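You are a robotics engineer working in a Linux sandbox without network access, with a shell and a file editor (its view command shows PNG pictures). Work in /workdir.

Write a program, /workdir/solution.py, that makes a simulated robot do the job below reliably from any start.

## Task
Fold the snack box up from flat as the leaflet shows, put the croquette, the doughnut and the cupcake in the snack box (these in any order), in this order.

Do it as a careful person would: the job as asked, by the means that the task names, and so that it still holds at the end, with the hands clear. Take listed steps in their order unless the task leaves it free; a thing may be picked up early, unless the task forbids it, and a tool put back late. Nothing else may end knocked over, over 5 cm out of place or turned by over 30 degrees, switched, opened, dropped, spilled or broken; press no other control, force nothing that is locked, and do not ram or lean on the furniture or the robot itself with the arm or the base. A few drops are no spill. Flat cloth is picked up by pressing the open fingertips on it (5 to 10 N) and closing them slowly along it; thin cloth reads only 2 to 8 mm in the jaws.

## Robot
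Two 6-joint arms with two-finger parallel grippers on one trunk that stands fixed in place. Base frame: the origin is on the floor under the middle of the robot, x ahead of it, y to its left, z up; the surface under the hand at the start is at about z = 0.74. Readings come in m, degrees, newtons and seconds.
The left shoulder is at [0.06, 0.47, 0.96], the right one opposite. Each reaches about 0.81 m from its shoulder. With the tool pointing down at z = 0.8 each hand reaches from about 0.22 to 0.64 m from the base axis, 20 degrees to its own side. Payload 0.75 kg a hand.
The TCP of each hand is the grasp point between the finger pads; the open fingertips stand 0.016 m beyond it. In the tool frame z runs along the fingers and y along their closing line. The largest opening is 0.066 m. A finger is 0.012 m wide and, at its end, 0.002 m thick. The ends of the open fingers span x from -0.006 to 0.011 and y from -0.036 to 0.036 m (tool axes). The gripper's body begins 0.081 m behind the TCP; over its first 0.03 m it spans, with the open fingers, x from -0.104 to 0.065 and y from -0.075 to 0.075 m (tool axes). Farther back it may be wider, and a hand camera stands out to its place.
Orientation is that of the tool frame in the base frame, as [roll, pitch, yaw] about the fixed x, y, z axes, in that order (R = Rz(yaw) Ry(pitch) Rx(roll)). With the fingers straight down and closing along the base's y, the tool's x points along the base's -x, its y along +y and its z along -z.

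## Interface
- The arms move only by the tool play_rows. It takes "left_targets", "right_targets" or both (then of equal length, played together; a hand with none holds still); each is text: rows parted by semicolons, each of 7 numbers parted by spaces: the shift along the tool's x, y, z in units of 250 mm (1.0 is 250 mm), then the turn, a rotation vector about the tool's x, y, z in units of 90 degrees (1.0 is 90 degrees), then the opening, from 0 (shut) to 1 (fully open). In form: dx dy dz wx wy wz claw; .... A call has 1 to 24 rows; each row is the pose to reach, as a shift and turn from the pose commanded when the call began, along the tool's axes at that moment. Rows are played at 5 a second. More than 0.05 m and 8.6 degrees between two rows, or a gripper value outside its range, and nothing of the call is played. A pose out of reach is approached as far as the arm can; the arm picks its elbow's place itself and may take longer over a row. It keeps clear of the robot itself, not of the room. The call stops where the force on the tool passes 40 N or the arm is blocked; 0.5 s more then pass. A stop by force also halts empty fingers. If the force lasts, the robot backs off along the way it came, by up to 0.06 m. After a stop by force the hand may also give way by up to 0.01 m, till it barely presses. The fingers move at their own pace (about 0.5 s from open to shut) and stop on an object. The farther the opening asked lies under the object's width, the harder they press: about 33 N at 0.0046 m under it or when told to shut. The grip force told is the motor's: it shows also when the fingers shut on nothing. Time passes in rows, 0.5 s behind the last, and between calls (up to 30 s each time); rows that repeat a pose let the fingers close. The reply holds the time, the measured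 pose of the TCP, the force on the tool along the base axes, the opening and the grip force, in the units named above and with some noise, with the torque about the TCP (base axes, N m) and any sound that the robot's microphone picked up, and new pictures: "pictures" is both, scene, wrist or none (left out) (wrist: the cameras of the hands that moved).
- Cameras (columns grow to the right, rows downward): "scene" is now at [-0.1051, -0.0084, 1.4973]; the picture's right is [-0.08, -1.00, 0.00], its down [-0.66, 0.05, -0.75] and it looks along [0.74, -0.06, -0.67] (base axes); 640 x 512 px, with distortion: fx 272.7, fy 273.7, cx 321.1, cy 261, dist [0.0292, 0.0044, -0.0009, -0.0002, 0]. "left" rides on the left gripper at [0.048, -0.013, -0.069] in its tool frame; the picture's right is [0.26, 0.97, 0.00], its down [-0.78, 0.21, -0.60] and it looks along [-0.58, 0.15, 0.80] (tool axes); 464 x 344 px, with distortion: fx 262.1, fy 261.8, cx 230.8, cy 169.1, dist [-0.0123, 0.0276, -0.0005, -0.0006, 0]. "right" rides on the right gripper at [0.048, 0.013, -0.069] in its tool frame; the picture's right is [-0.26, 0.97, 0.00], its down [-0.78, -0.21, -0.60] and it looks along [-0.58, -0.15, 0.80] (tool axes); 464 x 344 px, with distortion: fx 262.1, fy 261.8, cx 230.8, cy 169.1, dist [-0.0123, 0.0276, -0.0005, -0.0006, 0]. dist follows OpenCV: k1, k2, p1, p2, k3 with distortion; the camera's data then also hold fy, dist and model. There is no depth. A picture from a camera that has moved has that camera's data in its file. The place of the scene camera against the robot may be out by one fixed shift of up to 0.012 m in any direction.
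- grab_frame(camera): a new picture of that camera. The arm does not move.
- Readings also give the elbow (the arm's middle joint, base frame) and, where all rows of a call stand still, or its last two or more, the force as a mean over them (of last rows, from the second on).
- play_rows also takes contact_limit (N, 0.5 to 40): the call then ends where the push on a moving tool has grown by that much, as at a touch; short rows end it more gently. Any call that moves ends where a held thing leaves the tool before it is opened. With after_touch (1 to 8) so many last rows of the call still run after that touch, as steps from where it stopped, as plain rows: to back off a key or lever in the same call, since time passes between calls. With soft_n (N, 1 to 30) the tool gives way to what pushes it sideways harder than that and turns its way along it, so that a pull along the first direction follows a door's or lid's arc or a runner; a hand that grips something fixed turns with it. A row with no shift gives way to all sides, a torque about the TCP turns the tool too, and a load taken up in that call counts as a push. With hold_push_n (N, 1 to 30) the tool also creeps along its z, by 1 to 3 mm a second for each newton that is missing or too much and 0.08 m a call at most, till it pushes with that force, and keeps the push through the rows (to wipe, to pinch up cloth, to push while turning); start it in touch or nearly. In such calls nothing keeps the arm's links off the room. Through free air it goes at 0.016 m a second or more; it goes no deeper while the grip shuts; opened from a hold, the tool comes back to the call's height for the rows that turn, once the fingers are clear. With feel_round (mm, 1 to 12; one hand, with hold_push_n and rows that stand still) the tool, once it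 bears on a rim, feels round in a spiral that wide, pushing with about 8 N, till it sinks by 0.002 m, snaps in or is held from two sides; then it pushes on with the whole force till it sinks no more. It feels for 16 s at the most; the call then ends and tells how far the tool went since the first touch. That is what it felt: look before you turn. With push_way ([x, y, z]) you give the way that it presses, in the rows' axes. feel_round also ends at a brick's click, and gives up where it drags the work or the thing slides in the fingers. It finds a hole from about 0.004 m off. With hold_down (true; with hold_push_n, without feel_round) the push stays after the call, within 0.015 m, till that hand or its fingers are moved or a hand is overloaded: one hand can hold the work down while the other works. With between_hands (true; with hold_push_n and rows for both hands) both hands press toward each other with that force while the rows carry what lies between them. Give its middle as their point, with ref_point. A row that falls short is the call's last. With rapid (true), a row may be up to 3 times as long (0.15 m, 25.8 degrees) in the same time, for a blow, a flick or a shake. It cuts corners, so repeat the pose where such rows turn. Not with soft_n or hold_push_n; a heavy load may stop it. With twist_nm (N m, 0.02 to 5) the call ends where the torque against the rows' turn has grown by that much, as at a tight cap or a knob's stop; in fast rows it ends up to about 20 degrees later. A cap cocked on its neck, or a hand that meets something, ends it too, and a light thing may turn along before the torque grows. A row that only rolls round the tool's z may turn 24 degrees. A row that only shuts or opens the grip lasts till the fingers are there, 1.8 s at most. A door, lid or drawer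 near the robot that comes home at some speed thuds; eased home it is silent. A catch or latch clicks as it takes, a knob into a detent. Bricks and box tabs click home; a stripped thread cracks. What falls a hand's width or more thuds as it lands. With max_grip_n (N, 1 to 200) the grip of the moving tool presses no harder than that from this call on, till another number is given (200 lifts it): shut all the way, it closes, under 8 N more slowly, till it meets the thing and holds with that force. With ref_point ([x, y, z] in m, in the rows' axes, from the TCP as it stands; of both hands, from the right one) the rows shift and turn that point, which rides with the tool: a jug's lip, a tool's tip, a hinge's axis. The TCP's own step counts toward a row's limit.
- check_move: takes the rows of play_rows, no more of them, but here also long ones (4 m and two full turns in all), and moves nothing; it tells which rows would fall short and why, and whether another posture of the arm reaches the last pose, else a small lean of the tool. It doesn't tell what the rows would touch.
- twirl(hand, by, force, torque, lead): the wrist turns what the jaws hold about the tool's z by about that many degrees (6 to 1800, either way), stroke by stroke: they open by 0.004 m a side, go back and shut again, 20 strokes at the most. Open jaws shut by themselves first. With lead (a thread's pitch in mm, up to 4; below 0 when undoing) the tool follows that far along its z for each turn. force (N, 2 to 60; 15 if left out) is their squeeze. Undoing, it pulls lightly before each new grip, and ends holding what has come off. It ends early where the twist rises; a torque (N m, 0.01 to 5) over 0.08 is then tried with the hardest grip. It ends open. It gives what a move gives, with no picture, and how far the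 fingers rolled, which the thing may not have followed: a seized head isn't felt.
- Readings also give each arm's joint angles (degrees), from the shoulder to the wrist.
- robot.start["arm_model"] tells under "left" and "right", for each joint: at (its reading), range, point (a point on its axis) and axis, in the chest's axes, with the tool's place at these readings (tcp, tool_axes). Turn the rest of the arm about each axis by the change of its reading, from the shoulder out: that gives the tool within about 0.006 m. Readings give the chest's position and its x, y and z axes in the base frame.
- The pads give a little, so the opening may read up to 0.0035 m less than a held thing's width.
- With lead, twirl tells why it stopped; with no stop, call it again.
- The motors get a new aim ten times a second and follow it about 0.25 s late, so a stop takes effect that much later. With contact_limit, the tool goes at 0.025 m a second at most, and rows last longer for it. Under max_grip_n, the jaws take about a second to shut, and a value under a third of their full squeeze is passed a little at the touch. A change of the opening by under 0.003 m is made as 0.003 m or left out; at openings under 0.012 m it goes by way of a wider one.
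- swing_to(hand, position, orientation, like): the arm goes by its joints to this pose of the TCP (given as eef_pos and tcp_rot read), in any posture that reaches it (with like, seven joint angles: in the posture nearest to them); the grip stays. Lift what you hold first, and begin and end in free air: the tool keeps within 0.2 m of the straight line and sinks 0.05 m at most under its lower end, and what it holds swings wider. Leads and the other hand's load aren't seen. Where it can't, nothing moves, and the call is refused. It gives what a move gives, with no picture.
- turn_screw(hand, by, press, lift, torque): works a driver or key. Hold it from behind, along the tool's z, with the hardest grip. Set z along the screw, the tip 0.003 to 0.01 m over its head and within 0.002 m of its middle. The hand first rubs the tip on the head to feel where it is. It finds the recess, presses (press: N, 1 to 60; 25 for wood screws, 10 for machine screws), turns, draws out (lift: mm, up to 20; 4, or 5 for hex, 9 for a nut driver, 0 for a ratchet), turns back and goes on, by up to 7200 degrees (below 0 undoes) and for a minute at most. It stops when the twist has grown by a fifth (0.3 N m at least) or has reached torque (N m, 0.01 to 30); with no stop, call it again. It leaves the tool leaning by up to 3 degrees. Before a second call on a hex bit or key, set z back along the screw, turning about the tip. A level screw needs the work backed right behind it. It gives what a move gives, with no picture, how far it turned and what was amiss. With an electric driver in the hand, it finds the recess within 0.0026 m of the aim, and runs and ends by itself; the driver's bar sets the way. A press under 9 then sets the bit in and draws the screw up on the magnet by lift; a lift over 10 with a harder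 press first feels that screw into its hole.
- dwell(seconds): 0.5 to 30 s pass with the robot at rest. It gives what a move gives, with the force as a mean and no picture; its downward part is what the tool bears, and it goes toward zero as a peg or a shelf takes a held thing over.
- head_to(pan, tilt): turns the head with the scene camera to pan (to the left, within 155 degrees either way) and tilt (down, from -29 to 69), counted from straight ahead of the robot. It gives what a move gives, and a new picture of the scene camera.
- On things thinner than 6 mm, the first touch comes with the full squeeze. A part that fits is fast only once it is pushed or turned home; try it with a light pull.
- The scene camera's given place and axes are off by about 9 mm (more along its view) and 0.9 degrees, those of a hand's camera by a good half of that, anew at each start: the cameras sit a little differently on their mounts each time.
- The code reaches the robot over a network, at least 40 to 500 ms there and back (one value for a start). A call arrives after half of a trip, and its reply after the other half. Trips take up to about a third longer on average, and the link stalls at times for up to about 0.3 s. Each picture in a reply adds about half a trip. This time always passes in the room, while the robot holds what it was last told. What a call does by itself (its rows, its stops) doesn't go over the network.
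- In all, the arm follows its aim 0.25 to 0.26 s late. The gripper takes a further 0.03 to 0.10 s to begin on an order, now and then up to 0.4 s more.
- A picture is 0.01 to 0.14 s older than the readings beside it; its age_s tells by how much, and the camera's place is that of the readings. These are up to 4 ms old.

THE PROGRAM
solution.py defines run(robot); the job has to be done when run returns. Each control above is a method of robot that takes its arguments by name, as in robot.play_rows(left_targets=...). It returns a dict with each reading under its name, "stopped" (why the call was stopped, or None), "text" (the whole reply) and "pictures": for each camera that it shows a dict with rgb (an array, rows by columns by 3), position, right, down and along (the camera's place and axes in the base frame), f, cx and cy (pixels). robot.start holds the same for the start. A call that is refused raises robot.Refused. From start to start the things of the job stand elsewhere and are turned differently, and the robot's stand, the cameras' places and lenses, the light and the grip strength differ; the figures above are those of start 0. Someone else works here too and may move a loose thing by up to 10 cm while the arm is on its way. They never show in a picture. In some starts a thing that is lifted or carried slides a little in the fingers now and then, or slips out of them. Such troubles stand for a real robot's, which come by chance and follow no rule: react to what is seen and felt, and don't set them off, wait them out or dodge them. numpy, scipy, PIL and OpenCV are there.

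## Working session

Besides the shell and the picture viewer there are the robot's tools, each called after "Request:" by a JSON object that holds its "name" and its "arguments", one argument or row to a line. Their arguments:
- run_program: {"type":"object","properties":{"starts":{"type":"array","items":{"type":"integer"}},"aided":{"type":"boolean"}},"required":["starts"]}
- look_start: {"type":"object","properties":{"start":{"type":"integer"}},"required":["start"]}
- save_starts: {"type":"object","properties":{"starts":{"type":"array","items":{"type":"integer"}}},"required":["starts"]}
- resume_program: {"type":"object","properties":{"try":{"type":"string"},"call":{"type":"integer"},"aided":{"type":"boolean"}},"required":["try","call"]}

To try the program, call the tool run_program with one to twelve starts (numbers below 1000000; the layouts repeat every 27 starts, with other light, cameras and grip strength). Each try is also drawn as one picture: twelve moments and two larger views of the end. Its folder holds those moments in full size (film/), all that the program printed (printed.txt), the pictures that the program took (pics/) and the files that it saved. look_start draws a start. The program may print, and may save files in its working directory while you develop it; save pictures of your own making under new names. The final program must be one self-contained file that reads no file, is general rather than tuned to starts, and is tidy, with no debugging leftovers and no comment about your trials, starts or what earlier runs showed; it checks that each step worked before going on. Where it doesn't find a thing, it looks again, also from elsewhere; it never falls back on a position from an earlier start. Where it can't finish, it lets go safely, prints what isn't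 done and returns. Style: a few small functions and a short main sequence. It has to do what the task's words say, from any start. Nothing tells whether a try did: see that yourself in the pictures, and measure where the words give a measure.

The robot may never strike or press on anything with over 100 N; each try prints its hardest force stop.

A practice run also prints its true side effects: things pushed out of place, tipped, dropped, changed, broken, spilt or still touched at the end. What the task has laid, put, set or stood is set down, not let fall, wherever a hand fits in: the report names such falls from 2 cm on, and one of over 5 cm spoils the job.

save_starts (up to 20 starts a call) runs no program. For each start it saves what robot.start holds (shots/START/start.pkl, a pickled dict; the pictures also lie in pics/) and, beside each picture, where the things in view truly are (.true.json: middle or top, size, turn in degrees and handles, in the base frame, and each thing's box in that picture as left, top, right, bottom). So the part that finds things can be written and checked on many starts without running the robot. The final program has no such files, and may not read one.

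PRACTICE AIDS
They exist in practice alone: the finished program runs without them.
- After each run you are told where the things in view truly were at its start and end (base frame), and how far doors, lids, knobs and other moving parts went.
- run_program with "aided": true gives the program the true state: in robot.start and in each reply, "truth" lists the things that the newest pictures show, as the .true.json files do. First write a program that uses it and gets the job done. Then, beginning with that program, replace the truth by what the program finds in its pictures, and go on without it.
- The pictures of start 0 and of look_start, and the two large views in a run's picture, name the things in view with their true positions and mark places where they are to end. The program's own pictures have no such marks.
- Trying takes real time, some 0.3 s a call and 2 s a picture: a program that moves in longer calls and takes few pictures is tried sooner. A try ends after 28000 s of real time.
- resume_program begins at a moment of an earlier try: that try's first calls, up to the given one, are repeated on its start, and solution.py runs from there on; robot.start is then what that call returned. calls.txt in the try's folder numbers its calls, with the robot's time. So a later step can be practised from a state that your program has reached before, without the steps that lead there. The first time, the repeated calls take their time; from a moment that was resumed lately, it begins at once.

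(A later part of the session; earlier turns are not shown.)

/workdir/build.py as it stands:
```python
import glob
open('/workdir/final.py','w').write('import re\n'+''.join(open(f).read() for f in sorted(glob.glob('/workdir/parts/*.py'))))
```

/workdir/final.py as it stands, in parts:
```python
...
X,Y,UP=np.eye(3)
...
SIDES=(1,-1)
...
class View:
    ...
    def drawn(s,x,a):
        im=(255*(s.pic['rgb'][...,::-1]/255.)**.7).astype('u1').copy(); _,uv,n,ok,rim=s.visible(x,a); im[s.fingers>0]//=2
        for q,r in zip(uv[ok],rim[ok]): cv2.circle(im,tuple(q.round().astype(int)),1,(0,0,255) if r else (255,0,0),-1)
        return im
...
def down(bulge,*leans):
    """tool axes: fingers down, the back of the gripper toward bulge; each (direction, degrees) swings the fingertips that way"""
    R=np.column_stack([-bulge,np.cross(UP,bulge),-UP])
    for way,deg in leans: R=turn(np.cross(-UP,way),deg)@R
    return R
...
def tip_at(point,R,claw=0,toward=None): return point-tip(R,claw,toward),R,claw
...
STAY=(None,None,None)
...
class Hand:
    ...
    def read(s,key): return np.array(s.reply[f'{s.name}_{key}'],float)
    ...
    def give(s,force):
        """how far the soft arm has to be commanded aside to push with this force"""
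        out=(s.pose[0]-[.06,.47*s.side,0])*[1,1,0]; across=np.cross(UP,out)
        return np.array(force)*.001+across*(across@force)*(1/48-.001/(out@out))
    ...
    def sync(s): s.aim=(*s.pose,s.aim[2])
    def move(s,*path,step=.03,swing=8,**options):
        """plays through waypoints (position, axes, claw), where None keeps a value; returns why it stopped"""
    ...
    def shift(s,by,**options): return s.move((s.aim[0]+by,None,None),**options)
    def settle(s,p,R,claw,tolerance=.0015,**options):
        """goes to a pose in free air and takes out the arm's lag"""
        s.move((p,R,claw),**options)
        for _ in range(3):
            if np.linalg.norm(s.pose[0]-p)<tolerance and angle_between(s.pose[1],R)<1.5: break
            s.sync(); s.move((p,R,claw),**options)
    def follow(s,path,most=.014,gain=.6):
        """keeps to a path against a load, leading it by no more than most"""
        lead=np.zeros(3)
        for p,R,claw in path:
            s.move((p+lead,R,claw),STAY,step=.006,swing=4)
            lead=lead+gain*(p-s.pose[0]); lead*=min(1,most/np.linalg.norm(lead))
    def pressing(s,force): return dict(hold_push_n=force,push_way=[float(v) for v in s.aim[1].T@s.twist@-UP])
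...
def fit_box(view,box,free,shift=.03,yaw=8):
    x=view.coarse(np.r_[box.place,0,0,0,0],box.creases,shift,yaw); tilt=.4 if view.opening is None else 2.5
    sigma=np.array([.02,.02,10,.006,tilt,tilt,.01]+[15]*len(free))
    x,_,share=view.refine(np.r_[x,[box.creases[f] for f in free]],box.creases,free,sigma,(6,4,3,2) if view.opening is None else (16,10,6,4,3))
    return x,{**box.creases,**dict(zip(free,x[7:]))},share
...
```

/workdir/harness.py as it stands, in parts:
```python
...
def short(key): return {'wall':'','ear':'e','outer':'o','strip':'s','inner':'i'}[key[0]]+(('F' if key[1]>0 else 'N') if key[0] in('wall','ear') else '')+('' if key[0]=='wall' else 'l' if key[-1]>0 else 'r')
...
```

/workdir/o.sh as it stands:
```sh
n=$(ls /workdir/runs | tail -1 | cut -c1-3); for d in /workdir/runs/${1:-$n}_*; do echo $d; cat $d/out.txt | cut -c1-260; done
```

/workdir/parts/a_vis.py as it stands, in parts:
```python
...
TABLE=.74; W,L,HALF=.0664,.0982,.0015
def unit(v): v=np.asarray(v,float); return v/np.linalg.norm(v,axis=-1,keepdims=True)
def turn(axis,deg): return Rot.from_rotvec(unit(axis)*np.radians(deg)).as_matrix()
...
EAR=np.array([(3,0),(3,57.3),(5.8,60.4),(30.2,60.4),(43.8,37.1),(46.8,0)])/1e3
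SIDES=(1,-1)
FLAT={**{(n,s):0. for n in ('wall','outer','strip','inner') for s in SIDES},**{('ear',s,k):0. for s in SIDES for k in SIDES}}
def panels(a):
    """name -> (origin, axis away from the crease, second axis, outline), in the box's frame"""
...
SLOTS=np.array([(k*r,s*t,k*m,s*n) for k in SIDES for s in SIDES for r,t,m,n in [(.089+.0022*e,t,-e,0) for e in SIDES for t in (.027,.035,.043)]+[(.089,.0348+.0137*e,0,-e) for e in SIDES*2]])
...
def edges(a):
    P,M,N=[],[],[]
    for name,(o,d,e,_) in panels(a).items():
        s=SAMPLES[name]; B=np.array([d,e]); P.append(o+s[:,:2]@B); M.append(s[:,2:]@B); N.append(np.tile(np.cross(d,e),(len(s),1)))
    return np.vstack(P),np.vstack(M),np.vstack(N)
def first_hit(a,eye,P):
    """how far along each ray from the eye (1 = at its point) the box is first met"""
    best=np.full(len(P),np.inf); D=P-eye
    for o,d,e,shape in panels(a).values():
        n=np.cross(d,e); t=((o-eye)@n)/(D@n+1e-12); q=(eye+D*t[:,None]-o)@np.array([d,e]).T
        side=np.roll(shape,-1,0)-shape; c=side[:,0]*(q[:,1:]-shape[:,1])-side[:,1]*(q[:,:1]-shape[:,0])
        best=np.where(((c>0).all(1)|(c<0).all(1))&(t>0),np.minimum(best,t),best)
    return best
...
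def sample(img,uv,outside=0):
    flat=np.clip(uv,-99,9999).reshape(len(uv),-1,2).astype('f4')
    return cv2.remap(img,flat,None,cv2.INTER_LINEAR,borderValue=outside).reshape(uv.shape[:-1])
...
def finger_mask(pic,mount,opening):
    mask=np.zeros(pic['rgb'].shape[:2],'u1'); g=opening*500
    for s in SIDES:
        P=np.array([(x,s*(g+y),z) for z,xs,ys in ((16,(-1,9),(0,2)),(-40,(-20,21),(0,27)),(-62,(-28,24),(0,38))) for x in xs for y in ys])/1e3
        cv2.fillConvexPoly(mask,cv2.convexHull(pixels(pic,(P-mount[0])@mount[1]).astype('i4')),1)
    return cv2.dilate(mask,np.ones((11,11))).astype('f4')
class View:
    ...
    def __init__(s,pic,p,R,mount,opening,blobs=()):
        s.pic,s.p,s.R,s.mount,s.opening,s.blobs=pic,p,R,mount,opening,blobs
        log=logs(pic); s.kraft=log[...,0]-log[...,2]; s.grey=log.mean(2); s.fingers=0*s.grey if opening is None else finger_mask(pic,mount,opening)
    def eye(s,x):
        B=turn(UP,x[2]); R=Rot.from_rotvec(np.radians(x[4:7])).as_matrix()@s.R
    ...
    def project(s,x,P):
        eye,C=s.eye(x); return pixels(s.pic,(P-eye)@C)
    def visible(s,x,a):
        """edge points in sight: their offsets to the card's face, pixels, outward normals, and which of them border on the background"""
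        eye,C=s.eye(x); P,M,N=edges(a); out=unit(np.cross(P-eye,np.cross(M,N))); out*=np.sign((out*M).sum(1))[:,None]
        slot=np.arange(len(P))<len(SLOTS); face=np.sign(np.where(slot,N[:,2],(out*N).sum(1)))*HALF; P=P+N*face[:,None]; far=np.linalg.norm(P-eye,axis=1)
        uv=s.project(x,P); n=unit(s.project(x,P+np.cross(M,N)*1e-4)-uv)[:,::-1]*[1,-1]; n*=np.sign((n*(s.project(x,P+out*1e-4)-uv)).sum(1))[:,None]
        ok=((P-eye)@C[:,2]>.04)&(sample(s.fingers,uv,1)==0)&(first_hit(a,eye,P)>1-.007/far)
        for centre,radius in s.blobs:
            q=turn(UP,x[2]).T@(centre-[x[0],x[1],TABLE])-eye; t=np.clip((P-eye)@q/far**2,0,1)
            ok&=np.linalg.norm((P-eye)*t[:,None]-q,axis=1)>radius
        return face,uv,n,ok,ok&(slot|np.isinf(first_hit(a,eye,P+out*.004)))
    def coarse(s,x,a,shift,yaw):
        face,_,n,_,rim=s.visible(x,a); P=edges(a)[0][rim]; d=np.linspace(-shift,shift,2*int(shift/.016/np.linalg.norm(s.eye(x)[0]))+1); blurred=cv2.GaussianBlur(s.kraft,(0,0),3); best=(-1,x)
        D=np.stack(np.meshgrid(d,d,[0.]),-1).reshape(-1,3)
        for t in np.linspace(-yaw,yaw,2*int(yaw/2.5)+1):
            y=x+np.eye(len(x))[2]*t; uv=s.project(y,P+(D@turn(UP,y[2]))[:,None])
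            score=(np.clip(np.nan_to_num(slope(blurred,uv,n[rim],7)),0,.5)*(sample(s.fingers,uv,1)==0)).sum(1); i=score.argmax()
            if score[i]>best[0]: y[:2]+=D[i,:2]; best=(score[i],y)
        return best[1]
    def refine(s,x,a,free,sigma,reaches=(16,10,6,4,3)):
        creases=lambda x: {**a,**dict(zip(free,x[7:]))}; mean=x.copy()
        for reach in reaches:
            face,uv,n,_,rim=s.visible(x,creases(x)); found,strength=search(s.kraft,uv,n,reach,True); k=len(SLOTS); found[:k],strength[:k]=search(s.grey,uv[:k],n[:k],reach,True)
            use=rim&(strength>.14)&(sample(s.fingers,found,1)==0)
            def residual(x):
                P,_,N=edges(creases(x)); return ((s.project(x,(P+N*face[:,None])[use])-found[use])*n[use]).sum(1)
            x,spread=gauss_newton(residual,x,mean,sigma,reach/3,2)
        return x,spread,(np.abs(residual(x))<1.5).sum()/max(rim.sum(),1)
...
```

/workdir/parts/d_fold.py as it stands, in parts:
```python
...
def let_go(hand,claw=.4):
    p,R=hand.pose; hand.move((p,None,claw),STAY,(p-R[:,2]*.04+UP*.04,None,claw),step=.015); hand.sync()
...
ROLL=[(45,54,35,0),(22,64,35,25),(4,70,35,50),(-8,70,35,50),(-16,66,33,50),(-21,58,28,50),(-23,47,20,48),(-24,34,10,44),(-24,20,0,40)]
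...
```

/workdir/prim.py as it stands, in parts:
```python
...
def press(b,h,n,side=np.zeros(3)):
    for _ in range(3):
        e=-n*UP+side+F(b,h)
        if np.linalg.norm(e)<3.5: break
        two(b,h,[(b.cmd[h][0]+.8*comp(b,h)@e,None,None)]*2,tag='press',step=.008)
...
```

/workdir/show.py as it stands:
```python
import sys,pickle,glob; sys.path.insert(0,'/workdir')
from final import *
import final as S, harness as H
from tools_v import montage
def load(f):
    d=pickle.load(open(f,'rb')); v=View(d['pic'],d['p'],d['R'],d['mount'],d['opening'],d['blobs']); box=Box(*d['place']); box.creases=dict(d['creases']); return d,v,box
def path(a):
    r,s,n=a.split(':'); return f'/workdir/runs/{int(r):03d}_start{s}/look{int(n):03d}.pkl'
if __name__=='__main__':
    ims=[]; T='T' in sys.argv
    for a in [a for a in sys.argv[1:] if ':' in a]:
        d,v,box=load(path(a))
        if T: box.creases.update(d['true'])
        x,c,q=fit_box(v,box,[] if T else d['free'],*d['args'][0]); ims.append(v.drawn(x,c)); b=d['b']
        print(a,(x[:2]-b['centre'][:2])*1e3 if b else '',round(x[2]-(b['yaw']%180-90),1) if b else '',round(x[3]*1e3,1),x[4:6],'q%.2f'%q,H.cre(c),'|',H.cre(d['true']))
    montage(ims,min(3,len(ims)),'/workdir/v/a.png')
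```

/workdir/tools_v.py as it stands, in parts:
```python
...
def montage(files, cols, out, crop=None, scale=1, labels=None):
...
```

View /workdir/runs/062_start21/film.png

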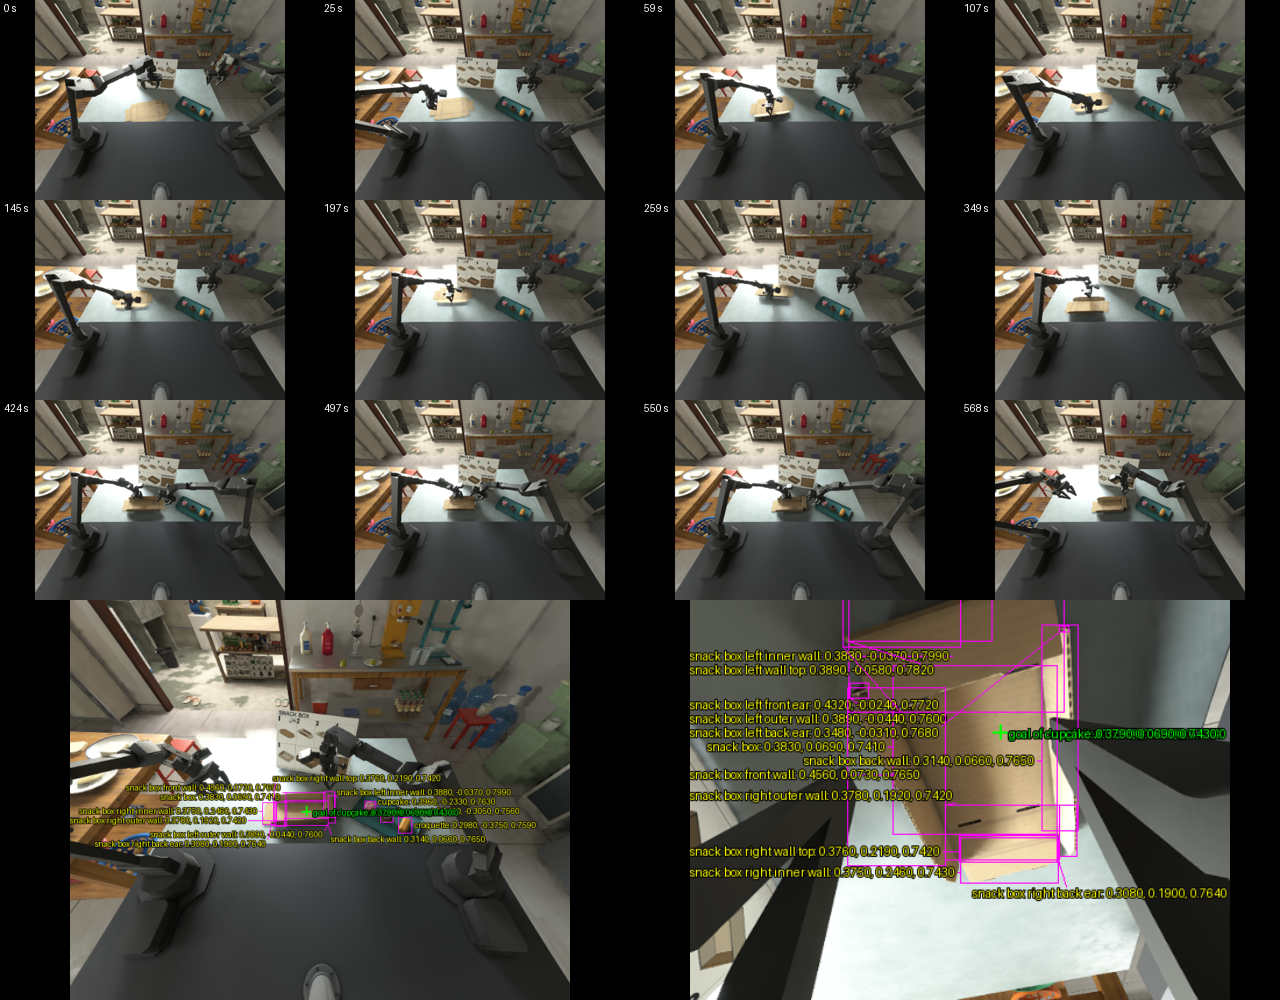

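```bash
cd /workdir
python3 - <<'E'
s=open('parts/d_fold.py').read()
a=s.index('ROLL=')
s=s[:a]+'''ROLL=[(45,54,35,0),(22,64,35,25),(4,70,35,50),(-10,72,35,50),(-21,68,33,50),(-29,59,28,52),(-33,47,20,54),(-32,34,10,52),(-29,20,3,48),(-27,9,0,44)]
def roll_end(hand,box):
    end=hand.side*box.left; crease=box.centre+end*L
    at=lambda out,up,lean,gap: tip_at(crease+(end*out+UP*up)/1e3,down(box.far,(-end,lean)),gap/66,-end)
    hand.move(at(100,75,35,0)); hand.settle(*at(78,53,35,0))
    hand.follow([at(*point) for point in ROLL])
    for claw in (.5,.35,.25,.15,0,0):
        hand.move((hand.aim[0]+.5*hand.give(hand.read('force')*[1,1,0]),None,claw),STAY,STAY,max_grip_n=200)
    for grip in (8,14,20,200): hand.move(*[STAY]*5,max_grip_n=grip,**hand.pressing(18))
    hand.sync(); let_go(hand); end=hand.side; box.creases.update({('outer',end):90,('strip',end):80,('inner',end):100,**{('ear',s,end):90 for s in SIDES}})
'''
open('parts/d_fold.py','w').write(s)
E
python3 build.py; cat > p.sh <<'E'
# p.sh RUN START FROM TO : compact log lines
awk -v a=$3 -v b=$4 '/^#/{n=substr($1,2)+0} n>=a&&n<=b' /workdir/runs/$(printf %03d $1)_start$2/log.txt | sed 's/<raise_wall//; s/eN[lr]-[0-9]*//g; /dwell/s/r\[ 3[0-9 -]*\] F[^]]*] o66 g0//' | cut -c1-${5:-170}
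E
chmod +x p.sh
```

```text
(no output)
```

Request:
{"name": "resume_program", "arguments": {
  "try": "062_start21",
  "call": 296,
  "aided": true
}}

```text
start 21: the program ran to its end; ended at 702 s after 124 calls; force stops 3, the hardest at 48 N; side effects: snack box front is still touched; picture: runs/063_start21/film.png
truly, at the start (base frame, m): snack box middle [0.321, 0.117, 0.741], turned 101.0 degrees; croquette middle [0.298, -0.375, 0.759], turned 146.0 degrees; snack box inside top [0.318, 0.116, 0.743], turned 101.0 degrees; doughnut middle [0.346, -0.305, 0.756], turned 146.0 degrees; cupcake middle [0.396, -0.233, 0.763], turned 146.0 degrees; cake tray middle [0.346, -0.305, 0.746], turned 146.0 degrees; snack box left outer wall middle [0.345, -0.003, 0.741], turned to 0.0 degrees (shut 90.0, open 0.0); snack box front wall middle [0.41, 0.135, 0.741], turned to 0.0 degrees (shut 90.0, open 0.0); snack box left wall top middle [0.351, -0.03, 0.741], turned to 0.0 degrees (shut 90.0, open 0.0); snack box left front ear middle [0.433, 0.013, 0.741], turned to 0.0 degrees (shut 90.0, open 0.0); snack box back wall middle [0.233, 0.1, 0.741], turned to 0.0 degrees (shut 90.0, open 0.0); snack box left inner wall middle [0.356, -0.056, 0.741], turned to 0.0 degrees (shut 90.0, open 0.0); snack box left back ear middle [0.258, -0.022, 0.741], turned to 0.0 degrees (shut 90.0, open 0.0); snack box right outer wall middle [0.298, 0.237, 0.741], turned to 0.0 degrees (shut 90.0, open 0.0); snack box right front ear middle [0.385, 0.257, 0.741], turned to 0.0 degrees (shut 90.0, open 0.0); snack box right wall top middle [0.292, 0.264, 0.741], turned to 0.0 degrees (shut 90.0, open 0.0)
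truly, at the end (base frame, m): snack box middle [0.419, 0.083, 0.742], turned 90.0 degrees; croquette middle [0.298, -0.375, 0.759], turned 146.0 degrees; snack box inside top [0.415, 0.083, 0.743], turned 90.0 degrees; doughnut middle [0.346, -0.305, 0.756], turned 146.0 degrees; cupcake middle [0.396, -0.233, 0.763], turned 146.0 degrees; snack box front wall middle [0.485, 0.083, 0.766], turned to 90.9 degrees (shut 90.0, open 0.0); snack box left inner wall middle [0.419, -0.009, 0.768], turned to 102.1 degrees (shut 90.0, open 0.0); snack box left wall top middle [0.419, -0.013, 0.79], turned to 76.8 degrees (shut 90.0, open 0.0); snack box left outer wall middle [0.419, -0.016, 0.766], turned to 89.6 degrees (shut 90.0, open 0.0); snack box right front ear middle [0.455, 0.178, 0.764], turned to 89.8 degrees (shut 90.0, open 0.0); snack box back wall middle [0.352, 0.082, 0.766], turned to 90.8 degrees (shut 90.0, open 0.0); snack box right back ear middle [0.382, 0.179, 0.764], turned to 86.9 degrees (shut 90.0, open 0.0); snack box right outer wall middle [0.418, 0.205, 0.742], turned to 0.0 degrees (shut 90.0, open 0.0); snack box right wall top middle [0.418, 0.232, 0.742], turned to 1.2 degrees (shut 90.0, open 0.0); snack box right inner wall middle [0.418, 0.259, 0.743], turned to 1.3 degrees (shut 90.0, open 0.0); snack box leaflet middle [0.738, 0.031, 0.873], turned -103.0 degrees
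truly, parts that move: snack box left outer wall turns from 90 (shut) to 0 (open) degrees: 0 at the start, 0 to 91.6 on the way, 89.6 at the end; snack box front wall turns from 90 (shut) to 0 (open) degrees: 0 at the start, 0 to 126.5 on the way, 90.9 at the end; snack box left wall top turns from 90 (shut) to 0 (open) degrees: 0 at the start, -0.1 to 89.4 on the way, 76.8 at the end; snack box left front ear turns from 90 (shut) to 0 (open) degrees: 0 at the start, -0.4 to 150.5 on the way, 89.6 at the end; snack box back wall turns from 90 (shut) to 0 (open) degrees: 0 at the start, 0 to 142.8 on the way, 90.8 at the end; snack box left inner wall turns from 90 (shut) to 0 (open) degrees: 0 at the start, 0 to 106.1 on the way, 102.1 at the end; snack box left back ear turns from 90 (shut) to 0 (open) degrees: 0 at the start, -13.4 to 129.2 on the way, 89.6 at the end; snack box right outer wall turns from 90 (shut) to 0 (open) degrees: 0 at the start, -8.8 to 8.7 on the way, 0 at the end
```

```bash
cd /workdir && ./o.sh && ./p.sh 63 21 302 322
```

```text
/workdir/runs/063_start21
 ! #317 545s roll_end:379 r[387 -11 18] F[-1 -2 14] o9 g8 [386 72 y0] F87 N87 or90 sr81 ir100 eFr90 eNr90 heard: click, click
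 look#323 d[ 5 -2] y-1 dz-3 w[0.2 0.8] q0.85 F93/90 N72/88 or93/90
== roll1 #323 554s [387 73 y0 t2] F90 N88 or90 sr77 ir102 eFr90 eNr90
== hold2 #341 580s [404 75 y1 t2] F91 N88 or90 sr77 ir102 eFr90
 look#343 d[ 3 -5] y-0 dz-6 w[ 1.1 -0.2] q0.74 F93/91 N74/88
== ears2 #368 630s [408 78 y1 t1] F90 N89 or90 sr77 ir102 eFl90 eNl88
 look#370 d[ 3 -15] y0 dz-4 w[0.1 0.8] q0.73 F91/90 N75/89
== raise2 #390 663s [417 80 y0] F89 N89 or90 sr77 ir102 eFl90 eNl88
 look#392 d[1 0] y0 dz-2 w[1.6 0.6] q0.74 F92/90 N72/89 ol20/1
 look#418 d[ 4 -9] y2 dz-3 w[0.2 1.1] q0.60 F92/91 N75/91 ol86/0
 look#420 d[ 9 -25] y2 dz-3 w[-0.8 -0.1] q0.63 F86/91 N87/91 ol74/0
FAILED roll2 the box is not to be seen [419 83 y0] F91 N91 or90 sr77 ir102 eFl90 eNl87
#302 525s follow:216<roll_end r[390 -62 68] F[-1 -3 0] o25 g0 [388 78 y0] F87 N76 or72 sr2 ir2 eFr88 eNr84 
#303 526s follow:216<roll_end r[390 -55 68] F[-2 -3 2] o50 g0 [389 78 y0] F87 N76 or85 sr2 ir2 eFr89 eNr88 
#304 527s follow:216<roll_end r[391 -43 69] F[-3 -7 2] o49 g0 [389 78 y0] F87 N76 or91 sr9 ir6 eFr90 eNr91 
#305 529s follow:216<roll_end r[393 -33 67] F[-3 -6 3] o49 g0 [389 78 y0] F87 N76 or91 sr26 ir12 eFr104 eNr93 
#306 530s follow:216<roll_end r[393 -23 62] F[-2 -7 4] o52 g0 [389 78 y0] F87 N77 or91 sr54 ir12 eFr107 eNr98 
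#307 531s follow:216<roll_end r[393 -16 57] F[-2 -7 6] o55 g0 [389 78 y0] F86 N81 or92 sr70 ir21 eFr117 eNr99 
#308 533s follow:216<roll_end r[393 -9 58] F[-1 -6 14] o51 g0 [389 78 y0] F87 N82 or92 sr67 ir38 eFr116 eNr98 
#309 534s follow:216<roll_end r[393 -5 60] F[-4 -8 25] o47 g0 [389 78 y0] F87 N82 or92 sr68 ir38 eFr116 eNr98 
#310 536s follow:216<roll_end r[394 -2 60] F[ -9 -14 33] o43 g0 [389 78 y0] F88 N82 or92 sr69 ir39 eFr115 eNr98 
#311 537s roll_end:378 r[393 2 60] F[ 5 6 30] o33 g1 [389 78 y0] F89 N82 or92 sr68 ir42 eFr114 eNr97 
#312 538s roll_end:378 r[387 -7 28] F[2 5 7] o25 g2 [386 72 y0] F88 N85 or89 sr89 ir73 eFr90 eNr89 
#313 540s roll_end:378 r[387 -7 28] F[ 0 0 10] o20 g13 [385 71 y1] F87 N85 or89 sr86 ir78 eFr90 eNr89 
#314 541s roll_end:378 r[386 -10 27] F[-2 -4 13] o15 g12 [385 71 y1] F87 N85 or89 sr75 ir95 eFr90 eNr89 
#315 542s roll_end:378 r[387 -11 26] F[ 0 2 13] o8 g22 [386 72 y0] F87 N85 or90 sr74 ir106 eFr90 eNr90 
#316 543s roll_end:378 r[387 -11 26] F[ 0 0 13] o8 g21 [386 72 y0] F87 N85 or90 sr74 ir106 eFr90 eNr90 
#317 545s roll_end:379 r[387 -11 18] F[-1 -2 14] o9 g8 [386 72 y0] F87 N87 or90 sr81 ir100 eFr90 eNr90 heard: click, click
#318 546s roll_end:379 r[387 -11 18] F[-2 -3 18] o9 g12 [386 72 y0] F88 N88 or90 sr81 ir100 eFr90 eNr90 
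#319 548s roll_end:379 r[387 -11 18] F[-3 -7 20] o9 g22 [386 72 y0] F88 N88 or90 sr81 ir100 eFr90 eNr90 
#320 549s roll_end:379 r[387 -11 18] F[-4 -8 18] o9 g21 [386 72 y0] F88 N88 or90 sr81 ir100 eFr90 eNr90 
#321 552s let_go:330<roll_end r[376 -19 58] F[ 0 1 -4] o27 g1 [386 73 y0 t3] F90 N88 or90 sr77 ir102 eFr90 eNr90 
#322 553s view:222<look r[315 -75 142] F[ 2 3 -1] o66 g0 [387 73 y0 t3] F90 N88 or90 sr77 ir102 eFr90 eNr90 
```

```bash
cd /workdir && ./p.sh 63 21 323 342 | sed 's/or90 sr77 ir102//'; ./p.sh 63 21 369 390 | sed 's/or90 sr77 ir102//'
```

```text
#323 554s view:222<look r[314 -75 142] F[ 3 3 -2] o66 g0 [387 73 y0 t2] F90 N88  eFr90 eNr90 
>>  look#323 d[ 5 -2] y-1 dz-3 w[0.2 0.8] q0.85 F93/90 N72/88 or93/90
>> == roll1 #323 554s [387 73 y0 t2] F90 N88  eFr90 eNr90
#324 555s carry:322 l[456 95 37] F[ 1 -4 2] o2 g21 [386 74 y0 t2] F90 N88  eFr90 eNr90 
#325 556s settle:208<carry l[461 93 37] F[-5 4 7] o2 g21 [392 71 y0 t2] F90 N88  eFr90 eNr90 
#326 557s settle:211<carry l[461 93 38] F[-3 1 2] o2 g21 [391 71 y0 t3] F90 N88  eFr90 eNr90 
#327 558s settle:211<carry l[461 93 38] F[1 0 0] o2 g20 [391 71 y0 t3] F90 N88  eFr90 eNr90 
#328 558s settle:211<carry l[461 93 38] F[ 2 -2 -2] o2 g21 [392 71 y0 t2] F90 N88  eFr90 eNr90 
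#329 560s carry:322 l[465 90 37] F[-4 5 9] o2 g22 [396 68 y0 t2] F90 N88  eFr90 eNr90 
#330 563s let_go:330 l[457 119 100] F[ 4 -2 -2] o26 g0 [396 68 y0] F90 N88  eFr90 eNr90 
#331 566s l[331 362 220] F[2 0 0] o66 g0 [396 68 y0] F90 N88  eFr90 eNr90 
#332 569s view:222<look r[411 -1 167] F[-4 -5 -1] o66 g0 [396 68 y0] F90 N88  eFr90 eNr90 
#333 570s view:222<look r[413 0 169] F[-4 -6 -1] o66 g0 [396 68 y0] F90 N88  eFr90 
>>  look#333 d[ 5 11] y-0 dz0 w[-0.9 2.7] q0.85 F95/90 N85/88
#334 572s hold:345 r[461 27 131] F[ 5 4 -1] o36 g0 [396 68 y0] F90 N88  eFr90 
#335 572s settle:208<hold r[464 30 109] F[1 1 1] o36 g0 [396 68 y0] F90 N88  eFr90 
#336 573s settle:211<hold r[460 24 84] F[0 1 1] o36 g0 [396 68 y0] F90 N88  eFr90 
#337 575s settle:208<hold r[465 51 28] F[-5 -4 1] o36 g0 [396 68 y0] F90 N88  eFr90 
#338 576s settle:211<hold r[464 60 34] F[-4 -4 2] o36 g0 [396 68 y0] F90 N88  eFr90 
#339 577s hold:346 r[464 61 34] F[-3 -2 2] o2 g21 [404 67 y1] F91 N88  eFr90 
#340 578s steady:352 r[462 63 33] F[-5 -5 2] o2 g21 [400 69 y2 t2] F91 N88  eFr90 
#341 580s steady:353 r[466 68 32] F[-6 -6 10] o2 g21 [404 75 y1 t2] F91 N88  eFr90 
>> == hold2 #341 580s [404 75 y1 t2] F91 N88  eFr90
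#342 582s view:222<look l[322 239 149] F[-1 1 0] o66 g0 [405 76 y1 t2] F91 N88  eFr90 
#369 632s view:222<look l[332 228 139] F[ 2 -2 -1] o66 g0 [408 78 y1 t1] F90 N89  eFl90 eNl88 
#370 632s view:222<look l[331 228 138] F[ 3 -1 0] o66 g0 [408 78 y1 t1] F90 N89  eFl90 eNl88 
>>  look#370 d[ 3 -15] y0 dz-4 w[0.1 0.8] q0.73 F91/90 N75/89
#371 634s raise_end:366 l[404 287 136] F[-3 1 1] o66 g0 [408 78 y1 t1] F90 N89  eFl90 eNl88 
#372 636s settle:208<raise_end r[462 57 26] F[4 5 0] o2 g21 [401 69 y2 t1] F90 N89  eFl90 eNl88 
#373 637s settle:211<raise_end r[466 56 47] F[ 3 3 -3] o2 g21 [405 69 y1 t2] F90 N89  eFl90 eNl88 
#374 637s settle:211<raise_end r[467 57 54] F[ 4 4 -3] o2 g21 [407 71 y1 t2] F90 N89  eFl90 eNl88 
#375 638s settle:211<raise_end r[467 57 54] F[ 1 1 -2] o2 g20 [407 70 y1 t2] F90 N89  eFl90 eNl88 
#376 639s settle:208<raise_end l[407 277 98] F[-2 0 1] o66 g0 [407 71 y1 t2] F90 N89  eFl90 eNl88 
#377 640s settle:211<raise_end l[410 275 98] F[-3 1 2] o66 g0 [407 71 y1 t2] F90 N89  eFl90 eNl88 
#378 642s settle:208<raise_end l[412 230 62] F[-3 3 3] o66 g0 [408 69 y2 t2] F90 N89 ol-9 or90 sl-2 sr77 il-2 ir102 eFl90 eNl88 
#379 643s settle:211<raise_end l[411 226 63] F[-2 2 1] o66 g0 [408 69 y2 t2] F89 N89 ol-9 or90 sl-2 sr77 il-2 ir102 eFl90 eNl88 
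#380 644s settle:211<raise_end l[412 225 64] F[-2 2 2] o66 g0 [408 69 y2 t2] F89 N89 ol-8 or90 sl-2 sr77 il-2 ir102 eFl90 eNl88 
#381 646s raise_end:368 r[475 66 51] F[-5 -5 3] o2 g20 [413 70 y1 t10] F89 N89 ol9  eFl90 eNl88 
#382 648s raise_end:368 r[476 67 31] F[-6 -6 7] o2 g21 [415 76 y0] F89 N89  eFl90 eNl88 
#383 649s follow:216<raise_end l[408 213 72] F[ 1 0 -2] o66 g0 [416 78 y0] F89 N89  eFl90 eNl88 
#384 651s follow:216<raise_end l[410 197 82] F[-1 0 -1] o66 g0 [416 78 y0] F89 N89  eFl90 eNl88 
#385 652s follow:216<raise_end l[412 179 90] F[ 0 1 -2] o66 g0 [417 79 y0] F89 N89  eFl90 eNl88 
#386 654s follow:216<raise_end l[412 163 94] F[-1 1 -2] o66 g0 [417 79 y0] F89 N89  eFl90 eNl88 
#387 655s follow:216<raise_end l[414 146 100] F[-2 1 -1] o66 g0 [417 79 y0] F89 N89  eFl90 eNl88 
#388 657s follow:216<raise_end l[413 133 103] F[-3 1 1] o66 g0 [417 80 y0] F89 N89  eFl90 eNl88 
#389 659s raise_end:370 l[413 132 104] F[-3 1 1] o66 g0 r[479 71 31] F[-4 -7 12] o2 g21 [417 80 y0] F89 N89  eFl90 eNl88 
#390 663s raise_end:370 l[412 263 122] F[ 4 0 -1] o66 g0 [417 80 y0] F89 N89  eFl90 eNl88 
>> == raise2 #390 663s [417 80 y0] F89 N89  eFl90 eNl88
```

```bash
cd /workdir && cat > v/e5.py <<'E'
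import sys; sys.path.insert(0,'/workdir')
from show import *
ims=[]
for a in sys.argv[1:]:
    d,v,box=load(path(a)); k=v.kraft; print(a,np.percentile(k,[5,30,50,70,95]).round(2))
    lo,hi=np.percentile(k,[3,97]); ims.append(cv2.cvtColor((np.clip((k-lo)/(hi-lo),0,1)*255).astype('u1'),cv2.COLOR_GRAY2BGR))
for a in sys.argv[1:]:
    d,v,box=load(path(a)); box.creases.update(d['true']); x,c,q=fit_box(v,box,[],.04,10); ims.append(v.drawn(x,c)); print(a,round(q,2),((x[:2]-d['b']['centre'][:2])*1e3).round(),x[3:6].round(3))
montage(ims,len(sys.argv)-1,'/workdir/v/a.png')
E
python3 v/e5.py 62:15:257 62:5:222 63:21:370
```

```text
62:15:257 [0.  0.1 0.1 0.3 0.6]
62:5:222 [0.  0.1 0.2 0.2 0.6]
63:21:370 [-0.1 -0.1 -0.   0.1  0.5]
62:15:257 0.51 [8. 0.] [ 0.  -1.4  0.4]
62:5:222 0.37 [2. 0.] [ 0.   0.3 -0.4]
63:21:370 0.75 [  4. -16.] [-0.  -0.1  0.7]
```

View /workdir/v/a.png

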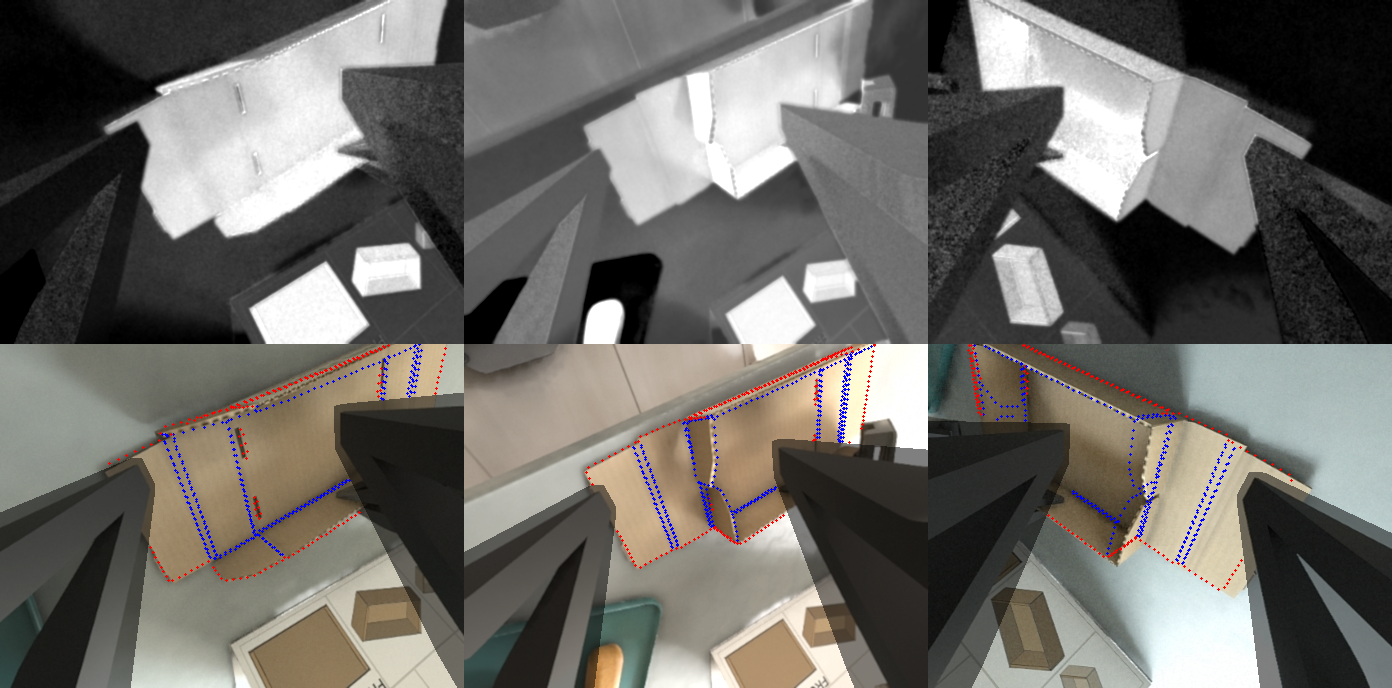

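```bash
cd /workdir && cp -r parts parts_old62 && cat > v/e6.py <<'E'
"""refit saved looks: e6.py 'glob' [v]  (belief creases, except that grossly wrong beliefs are replaced by truth+5)"""
import sys; sys.path.insert(0,'/workdir')
from show import *
import time
rows=[]; t=time.time()
for f in sorted(sum([glob.glob(f'/workdir/runs/{g}/look*.pkl') for g in sys.argv[1].split(',')],[])):
    d,v,box=load(f); b=d['b']
    if not b or b['tilt']>4 or np.linalg.norm(box.place[:2]-b['centre'][:2])>.045: continue
    for k,a in d['true'].items():
        if abs(box.creases[k]-a)>18: box.creases[k]=a+5
    x,c,q=S.fit_box(v,box,d['free'],.04,10); e={k:c[k]-d['true'][k] for k in d['free'] if k in d['true']}
    end=bool(len(d['blobs'])); rows.append((end,q,max([abs(a) for a in e.values()],default=0),*((x[:2]-b['centre'][:2])*1e3),x[3]*1e3))
    if 'v' in sys.argv and (end or q<.8 or rows[-1][2]>5): print(f.split('/')[-2][:11],f[-7:-4],'q%.2f'%q,np.round(rows[-1][3:]).astype(int),' '.join(f"{H.short(k)}{a:+.0f}" for k,a in e.items()))
r=np.array(rows)
for end in (0,1): 
    a=r[r[:,0]==end]; print('end' if end else 'top',len(a),'q',np.percentile(a[:,1],[0,10,50]).round(2),'angle',np.percentile(a[:,2],[50,90,100]).round(1))
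print('time',round((time.time()-t)/len(r),2))
E
python3 v/e6.py '061*,062*,063*'
python3 - <<'E'
s=open('/workdir/parts/a_vis.py').read()
a=s.index("    def visible"); b=s.index("    def coarse")
s=s[:a]+'''    def silhouette(s,x,a):
        mask=np.zeros(s.grey.shape,'u1')
        for o,d,e,shape in panels(a).values():
            P=o+shape@[d,e]+np.cross(d,e)*HALF*np.array(SIDES)[:,None,None]
            cv2.fillConvexPoly(mask,cv2.convexHull((s.project(x,P.reshape(-1,3))*16).astype('i4')),1,shift=4)
        return mask.astype('f4')
    def visible(s,x,a):
        """edge points in sight: their offsets to the card's face, pixels, outward normals, and which of them border on the background"""
        eye,C=s.eye(x); P,M,N=edges(a); out=unit(np.cross(P-eye,np.cross(M,N))); out*=np.sign((out*M).sum(1))[:,None]
        slot=np.arange(len(P))<len(SLOTS); face=np.sign(np.where(slot,N[:,2],(out*N).sum(1)))*HALF; P=P+N*face[:,None]; far=np.linalg.norm(P-eye,axis=1)
        uv=s.project(x,P); n=unit(s.project(x,P+np.cross(M,N)*1e-4)-uv)[:,::-1]*[1,-1]; n*=np.sign((n*(s.project(x,P+out*1e-4)-uv)).sum(1))[:,None]
        ok=((P-eye)@C[:,2]>.04)&(sample(s.fingers,uv,1)==0)
        for centre,radius in s.blobs:
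            q=turn(UP,x[2]).T@(centre-[x[0],x[1],TABLE])-eye; t=np.clip((P-eye)@q/far**2,0,1)
            ok&=np.linalg.norm((P-eye)*t[:,None]-q,axis=1)>radius
        clear=first_hit(a,eye,P)>1-.007/far
        return face,uv,n,ok&clear,ok&np.where(slot,clear,sample(s.silhouette(x,a),uv+1.6*n)<.5)
'''+s[b:]
s=s.replace("s.fingers=0*s.grey if opening is None else finger_mask(pic,mount,opening)","s.fingers=0*s.grey if opening is None else finger_mask(pic,mount,opening)\n        s.glare=cv2.GaussianBlur(pic['rgb'][...,0].astype('f4'),(0,0),1.5)>247")
s=s.replace("use=rim&(strength>.14)&","rim&=sample(s.glare.astype('f4'),uv-4*n)==0; use=rim&(strength>.3*np.percentile(strength[rim],75) if rim.any() else rim)&")
open('/workdir/parts/a_vis.py','w').write(s)
E
python3 build.py; python3 v/e6.py '061*,062*,063*' v
```

```text
top 71 q [0.1 0.8 0.9] angle [1.8 4.6 9.4]
end 23 q [0.5 0.6 0.8] angle [ 6.7 15.2 25.4]
time 0.13
061_start15 099 q0.23 [-19 -40  -4] F-3 N-1
061_start15 235 q0.74 [ 5  0 -2] F+5 N-4
061_start15 258 q0.87 [ 2  4 -4] F+3 N+3 eFr-10 eNr+0
061_start15 288 q0.96 [ 4 -1  2] F-1 N-0 or+2
061_start15 313 q0.93 [4 0 1] F+4 N-7 or-3 sr+4 ir-1
061_start16 185 q0.91 [-26   7   4] F+2 N-5
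061_start16 211 q0.93 [-6  2  4] F+2 N-3 eFr-13 eNr+3
061_start16 242 q0.93 [-10   1   9] F+0 N-2 or+2
061_start16 265 q0.99 [-8  2  6] F+1 N-13 or+2 sr+6 ir+5
062_start15 257 q0.61 [ 4  1 -2] F+7 N-3
062_start15 259 q0.55 [5 0 2] F+7 N+1
062_start21 152 q0.95 [-3  3 -3] F-6 N+2
062_start21 203 q0.85 [2 5 1] F+6 N+2
062_start21 239 q0.93 [-3  2 -1] F+5 N-6
062_start21 263 q0.89 [-1  5 -2] F+5 N-4
062_start21 296 q0.85 [-3  1  3] F+4 N-1 or+1
062_start21 320 q0.96 [-3  0  2] F+6 N-7 or+0
062_start21 330 q0.86 [10 13  2] F+7 N+1
062_start21 332 q0.86 [ 8  8 -2] F+5 N+0
062_start4 132 q0.84 [3 5 1] F+6 N+1
062_start5 192 q0.94 [-5 -4  1] F+4 N-2
062_start5 220 q0.77 [ 1 -1  0] F+6 N+0
062_start5 222 q0.88 [-1 -3  0] F+5 N-7
063_start21 323 q0.96 [ 5 -1  0] F+1 N-11 or+1
063_start21 333 q0.90 [ 7 12  1] F+5 N-4
063_start21 343 q0.93 [ 4  4 -5] F+4 N-8
063_start21 370 q0.89 [ 4  1 -5] F+4 N-10
063_start21 392 q0.89 [ 2 -1 -3] F+3 N-2 ol+1
063_start21 418 q0.96 [ 3  2 -3] F+4 N+5 ol-4
063_start21 420 q0.98 [ 3  2 -4] F+4 N+9 ol-3
top 71 q [0.2 0.8 0.9] angle [1.7 4.8 6.5]
end 23 q [0.6 0.8 0.9] angle [ 6.6 10.7 13.5]
time 0.14
```

```bash
cd /workdir && python3 - <<'E'
s=open('/workdir/parts/a_vis.py').read()
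s=s.replace("""        return face,uv,n,ok&clear,ok&np.where(slot,clear,sample(s.silhouette(x,a),uv+1.6*n)<.5)""","""        rim=ok&np.where(slot,clear,sample(s.silhouette(x,a),uv+1.6*n)<.5); seen=np.sign(((eye-P)*N).sum(1))*HALF; shift=(seen-face)*MIX
        return face+shift,s.project(x,P+N*shift[:,None]),n,ok&clear,rim""")
s=s.replace("SIDES=(1,-1)","SIDES=(1,-1); import os; MIX=float(os.environ.get('MIX',1))")
open('/workdir/parts/a_vis.py','w').write(s)
E
python3 build.py; for m in .5 1; do MIX=$m python3 v/e6.py '061*,062*,063*' v | tail -24; done; python3 - <<'E'
import sys; sys.path.insert(0,'/workdir')
from show import *
ims=[]
for a in ['62:15:257','63:21:370']:
    d,v,box=load(path(a)); box.creases.update(d['true']); x,c,q=fit_box(v,box,d['free'],.04,10); im=cv2.resize((255*(v.pic['rgb'][...,::-1]/255.)**.7).astype('u1'),None,fx=2,fy=2,interpolation=cv2.INTER_CUBIC)
    _,uv,n,ok,rim=v.visible(x,c)
    for q in uv[rim]: cv2.circle(im,tuple((q*2+.5).round().astype(int)),1,(0,0,255),-1)
    ims.append(im[:540,60:760])
cv2.imwrite('/workdir/v/a.png',np.hstack(ims))
E
```

```text
061_start16 211 q0.94 [-6  2  4] F+0 N-3 eFr-13 eNr+3
061_start16 242 q0.91 [-11   2   7] F-0 N-3 or+1
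061_start16 265 q0.97 [-9  2  6] F-1 N-14 or+2 sr+6 ir+5
062_start15 257 q0.68 [ 1  0 -3] F+3 N-0
062_start15 259 q0.55 [4 0 2] F+5 N+2
062_start21 152 q0.95 [-3  3 -3] F-6 N+2
062_start21 203 q0.85 [1 5 0] F+6 N+2
062_start21 239 q0.93 [-3  3 -1] F+3 N-5
062_start21 263 q0.87 [-2  5 -2] F+4 N-3
062_start21 296 q0.87 [-4  1  1] F+3 N-2 or+1
062_start21 320 q0.95 [-4 -1  0] F+4 N-7 or+1
062_start5 192 q0.89 [-5 -4  1] F+2 N-5
062_start5 220 q0.77 [ 1 -1  0] F+4 N+0
062_start5 222 q0.89 [-2 -4  1] F+3 N-8
063_start21 323 q0.97 [ 6 -1  0] F-2 N-6 or+2
063_start21 333 q0.91 [ 7 12  0] F+3 N-5
063_start21 343 q0.96 [ 3  4 -4] F+2 N-2
063_start21 370 q0.88 [ 4  0 -6] F+2 N-12
063_start21 392 q0.87 [ 3 -2 -4] F+1 N-10 ol+1
063_start21 418 q0.96 [ 3  2 -4] F+3 N+5 ol-4
063_start21 420 q0.99 [ 2  2 -5] F+3 N+10 ol-4
top 71 q [0.2 0.8 0.9] angle [1.7 4.7 9.9]
end 23 q [0.6 0.8 0.9] angle [ 5.3 11.6 13.9]
time 0.12
061_start16 211 q0.94 [-7  2  4] F-1 N-2 eFr-13 eNr+3
061_start16 242 q0.89 [-13   1   5] F-1 N-4 or+1
061_start16 265 q0.95 [-12   2   4] F-2 N-14 or+2 sr+6 ir+6
062_start15 257 q0.78 [ 1 -1 -3] F+0 N+2
062_start15 259 q0.57 [2 1 2] F+3 N+5
062_start21 152 q0.95 [-3  3 -3] F-6 N+2
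062_start21 239 q0.91 [-4  3 -1] F+1 N+2
062_start21 263 q0.87 [-2  5 -2] F+2 N-3
062_start21 296 q0.80 [-6  0 -2] F+3 N-3 or+0
062_start21 320 q0.81 [-5 -2 -2] F+2 N-7 or+1
062_start21 332 q0.77 [2 7 0] F+2 N+27
062_start5 192 q0.89 [-5 -4  1] F+0 N-1
062_start5 220 q0.72 [ 0 -1  0] F+2 N-0
062_start5 222 q0.88 [-3 -4  1] F+1 N-9
063_start21 323 q0.93 [ 6 -1  0] F-3 N-11 or+2
063_start21 333 q0.91 [ 6 12  0] F+2 N-7
063_start21 343 q0.91 [ 2  4 -4] F+1 N-1
063_start21 370 q0.81 [ 2  0 -5] F+0 N-16
063_start21 392 q0.81 [ 2 -2 -4] F-1 N-14 ol+1
063_start21 418 q0.94 [ 3  2 -4] F+1 N+6 ol-5
063_start21 420 q0.96 [ 1  2 -5] F+1 N+13 ol-4
top 71 q [0.2 0.8 0.9] angle [ 2.1  4.9 27.3]
end 23 q [0.6 0.7 0.9] angle [ 5.9 13.7 16.3]
time 0.12
```

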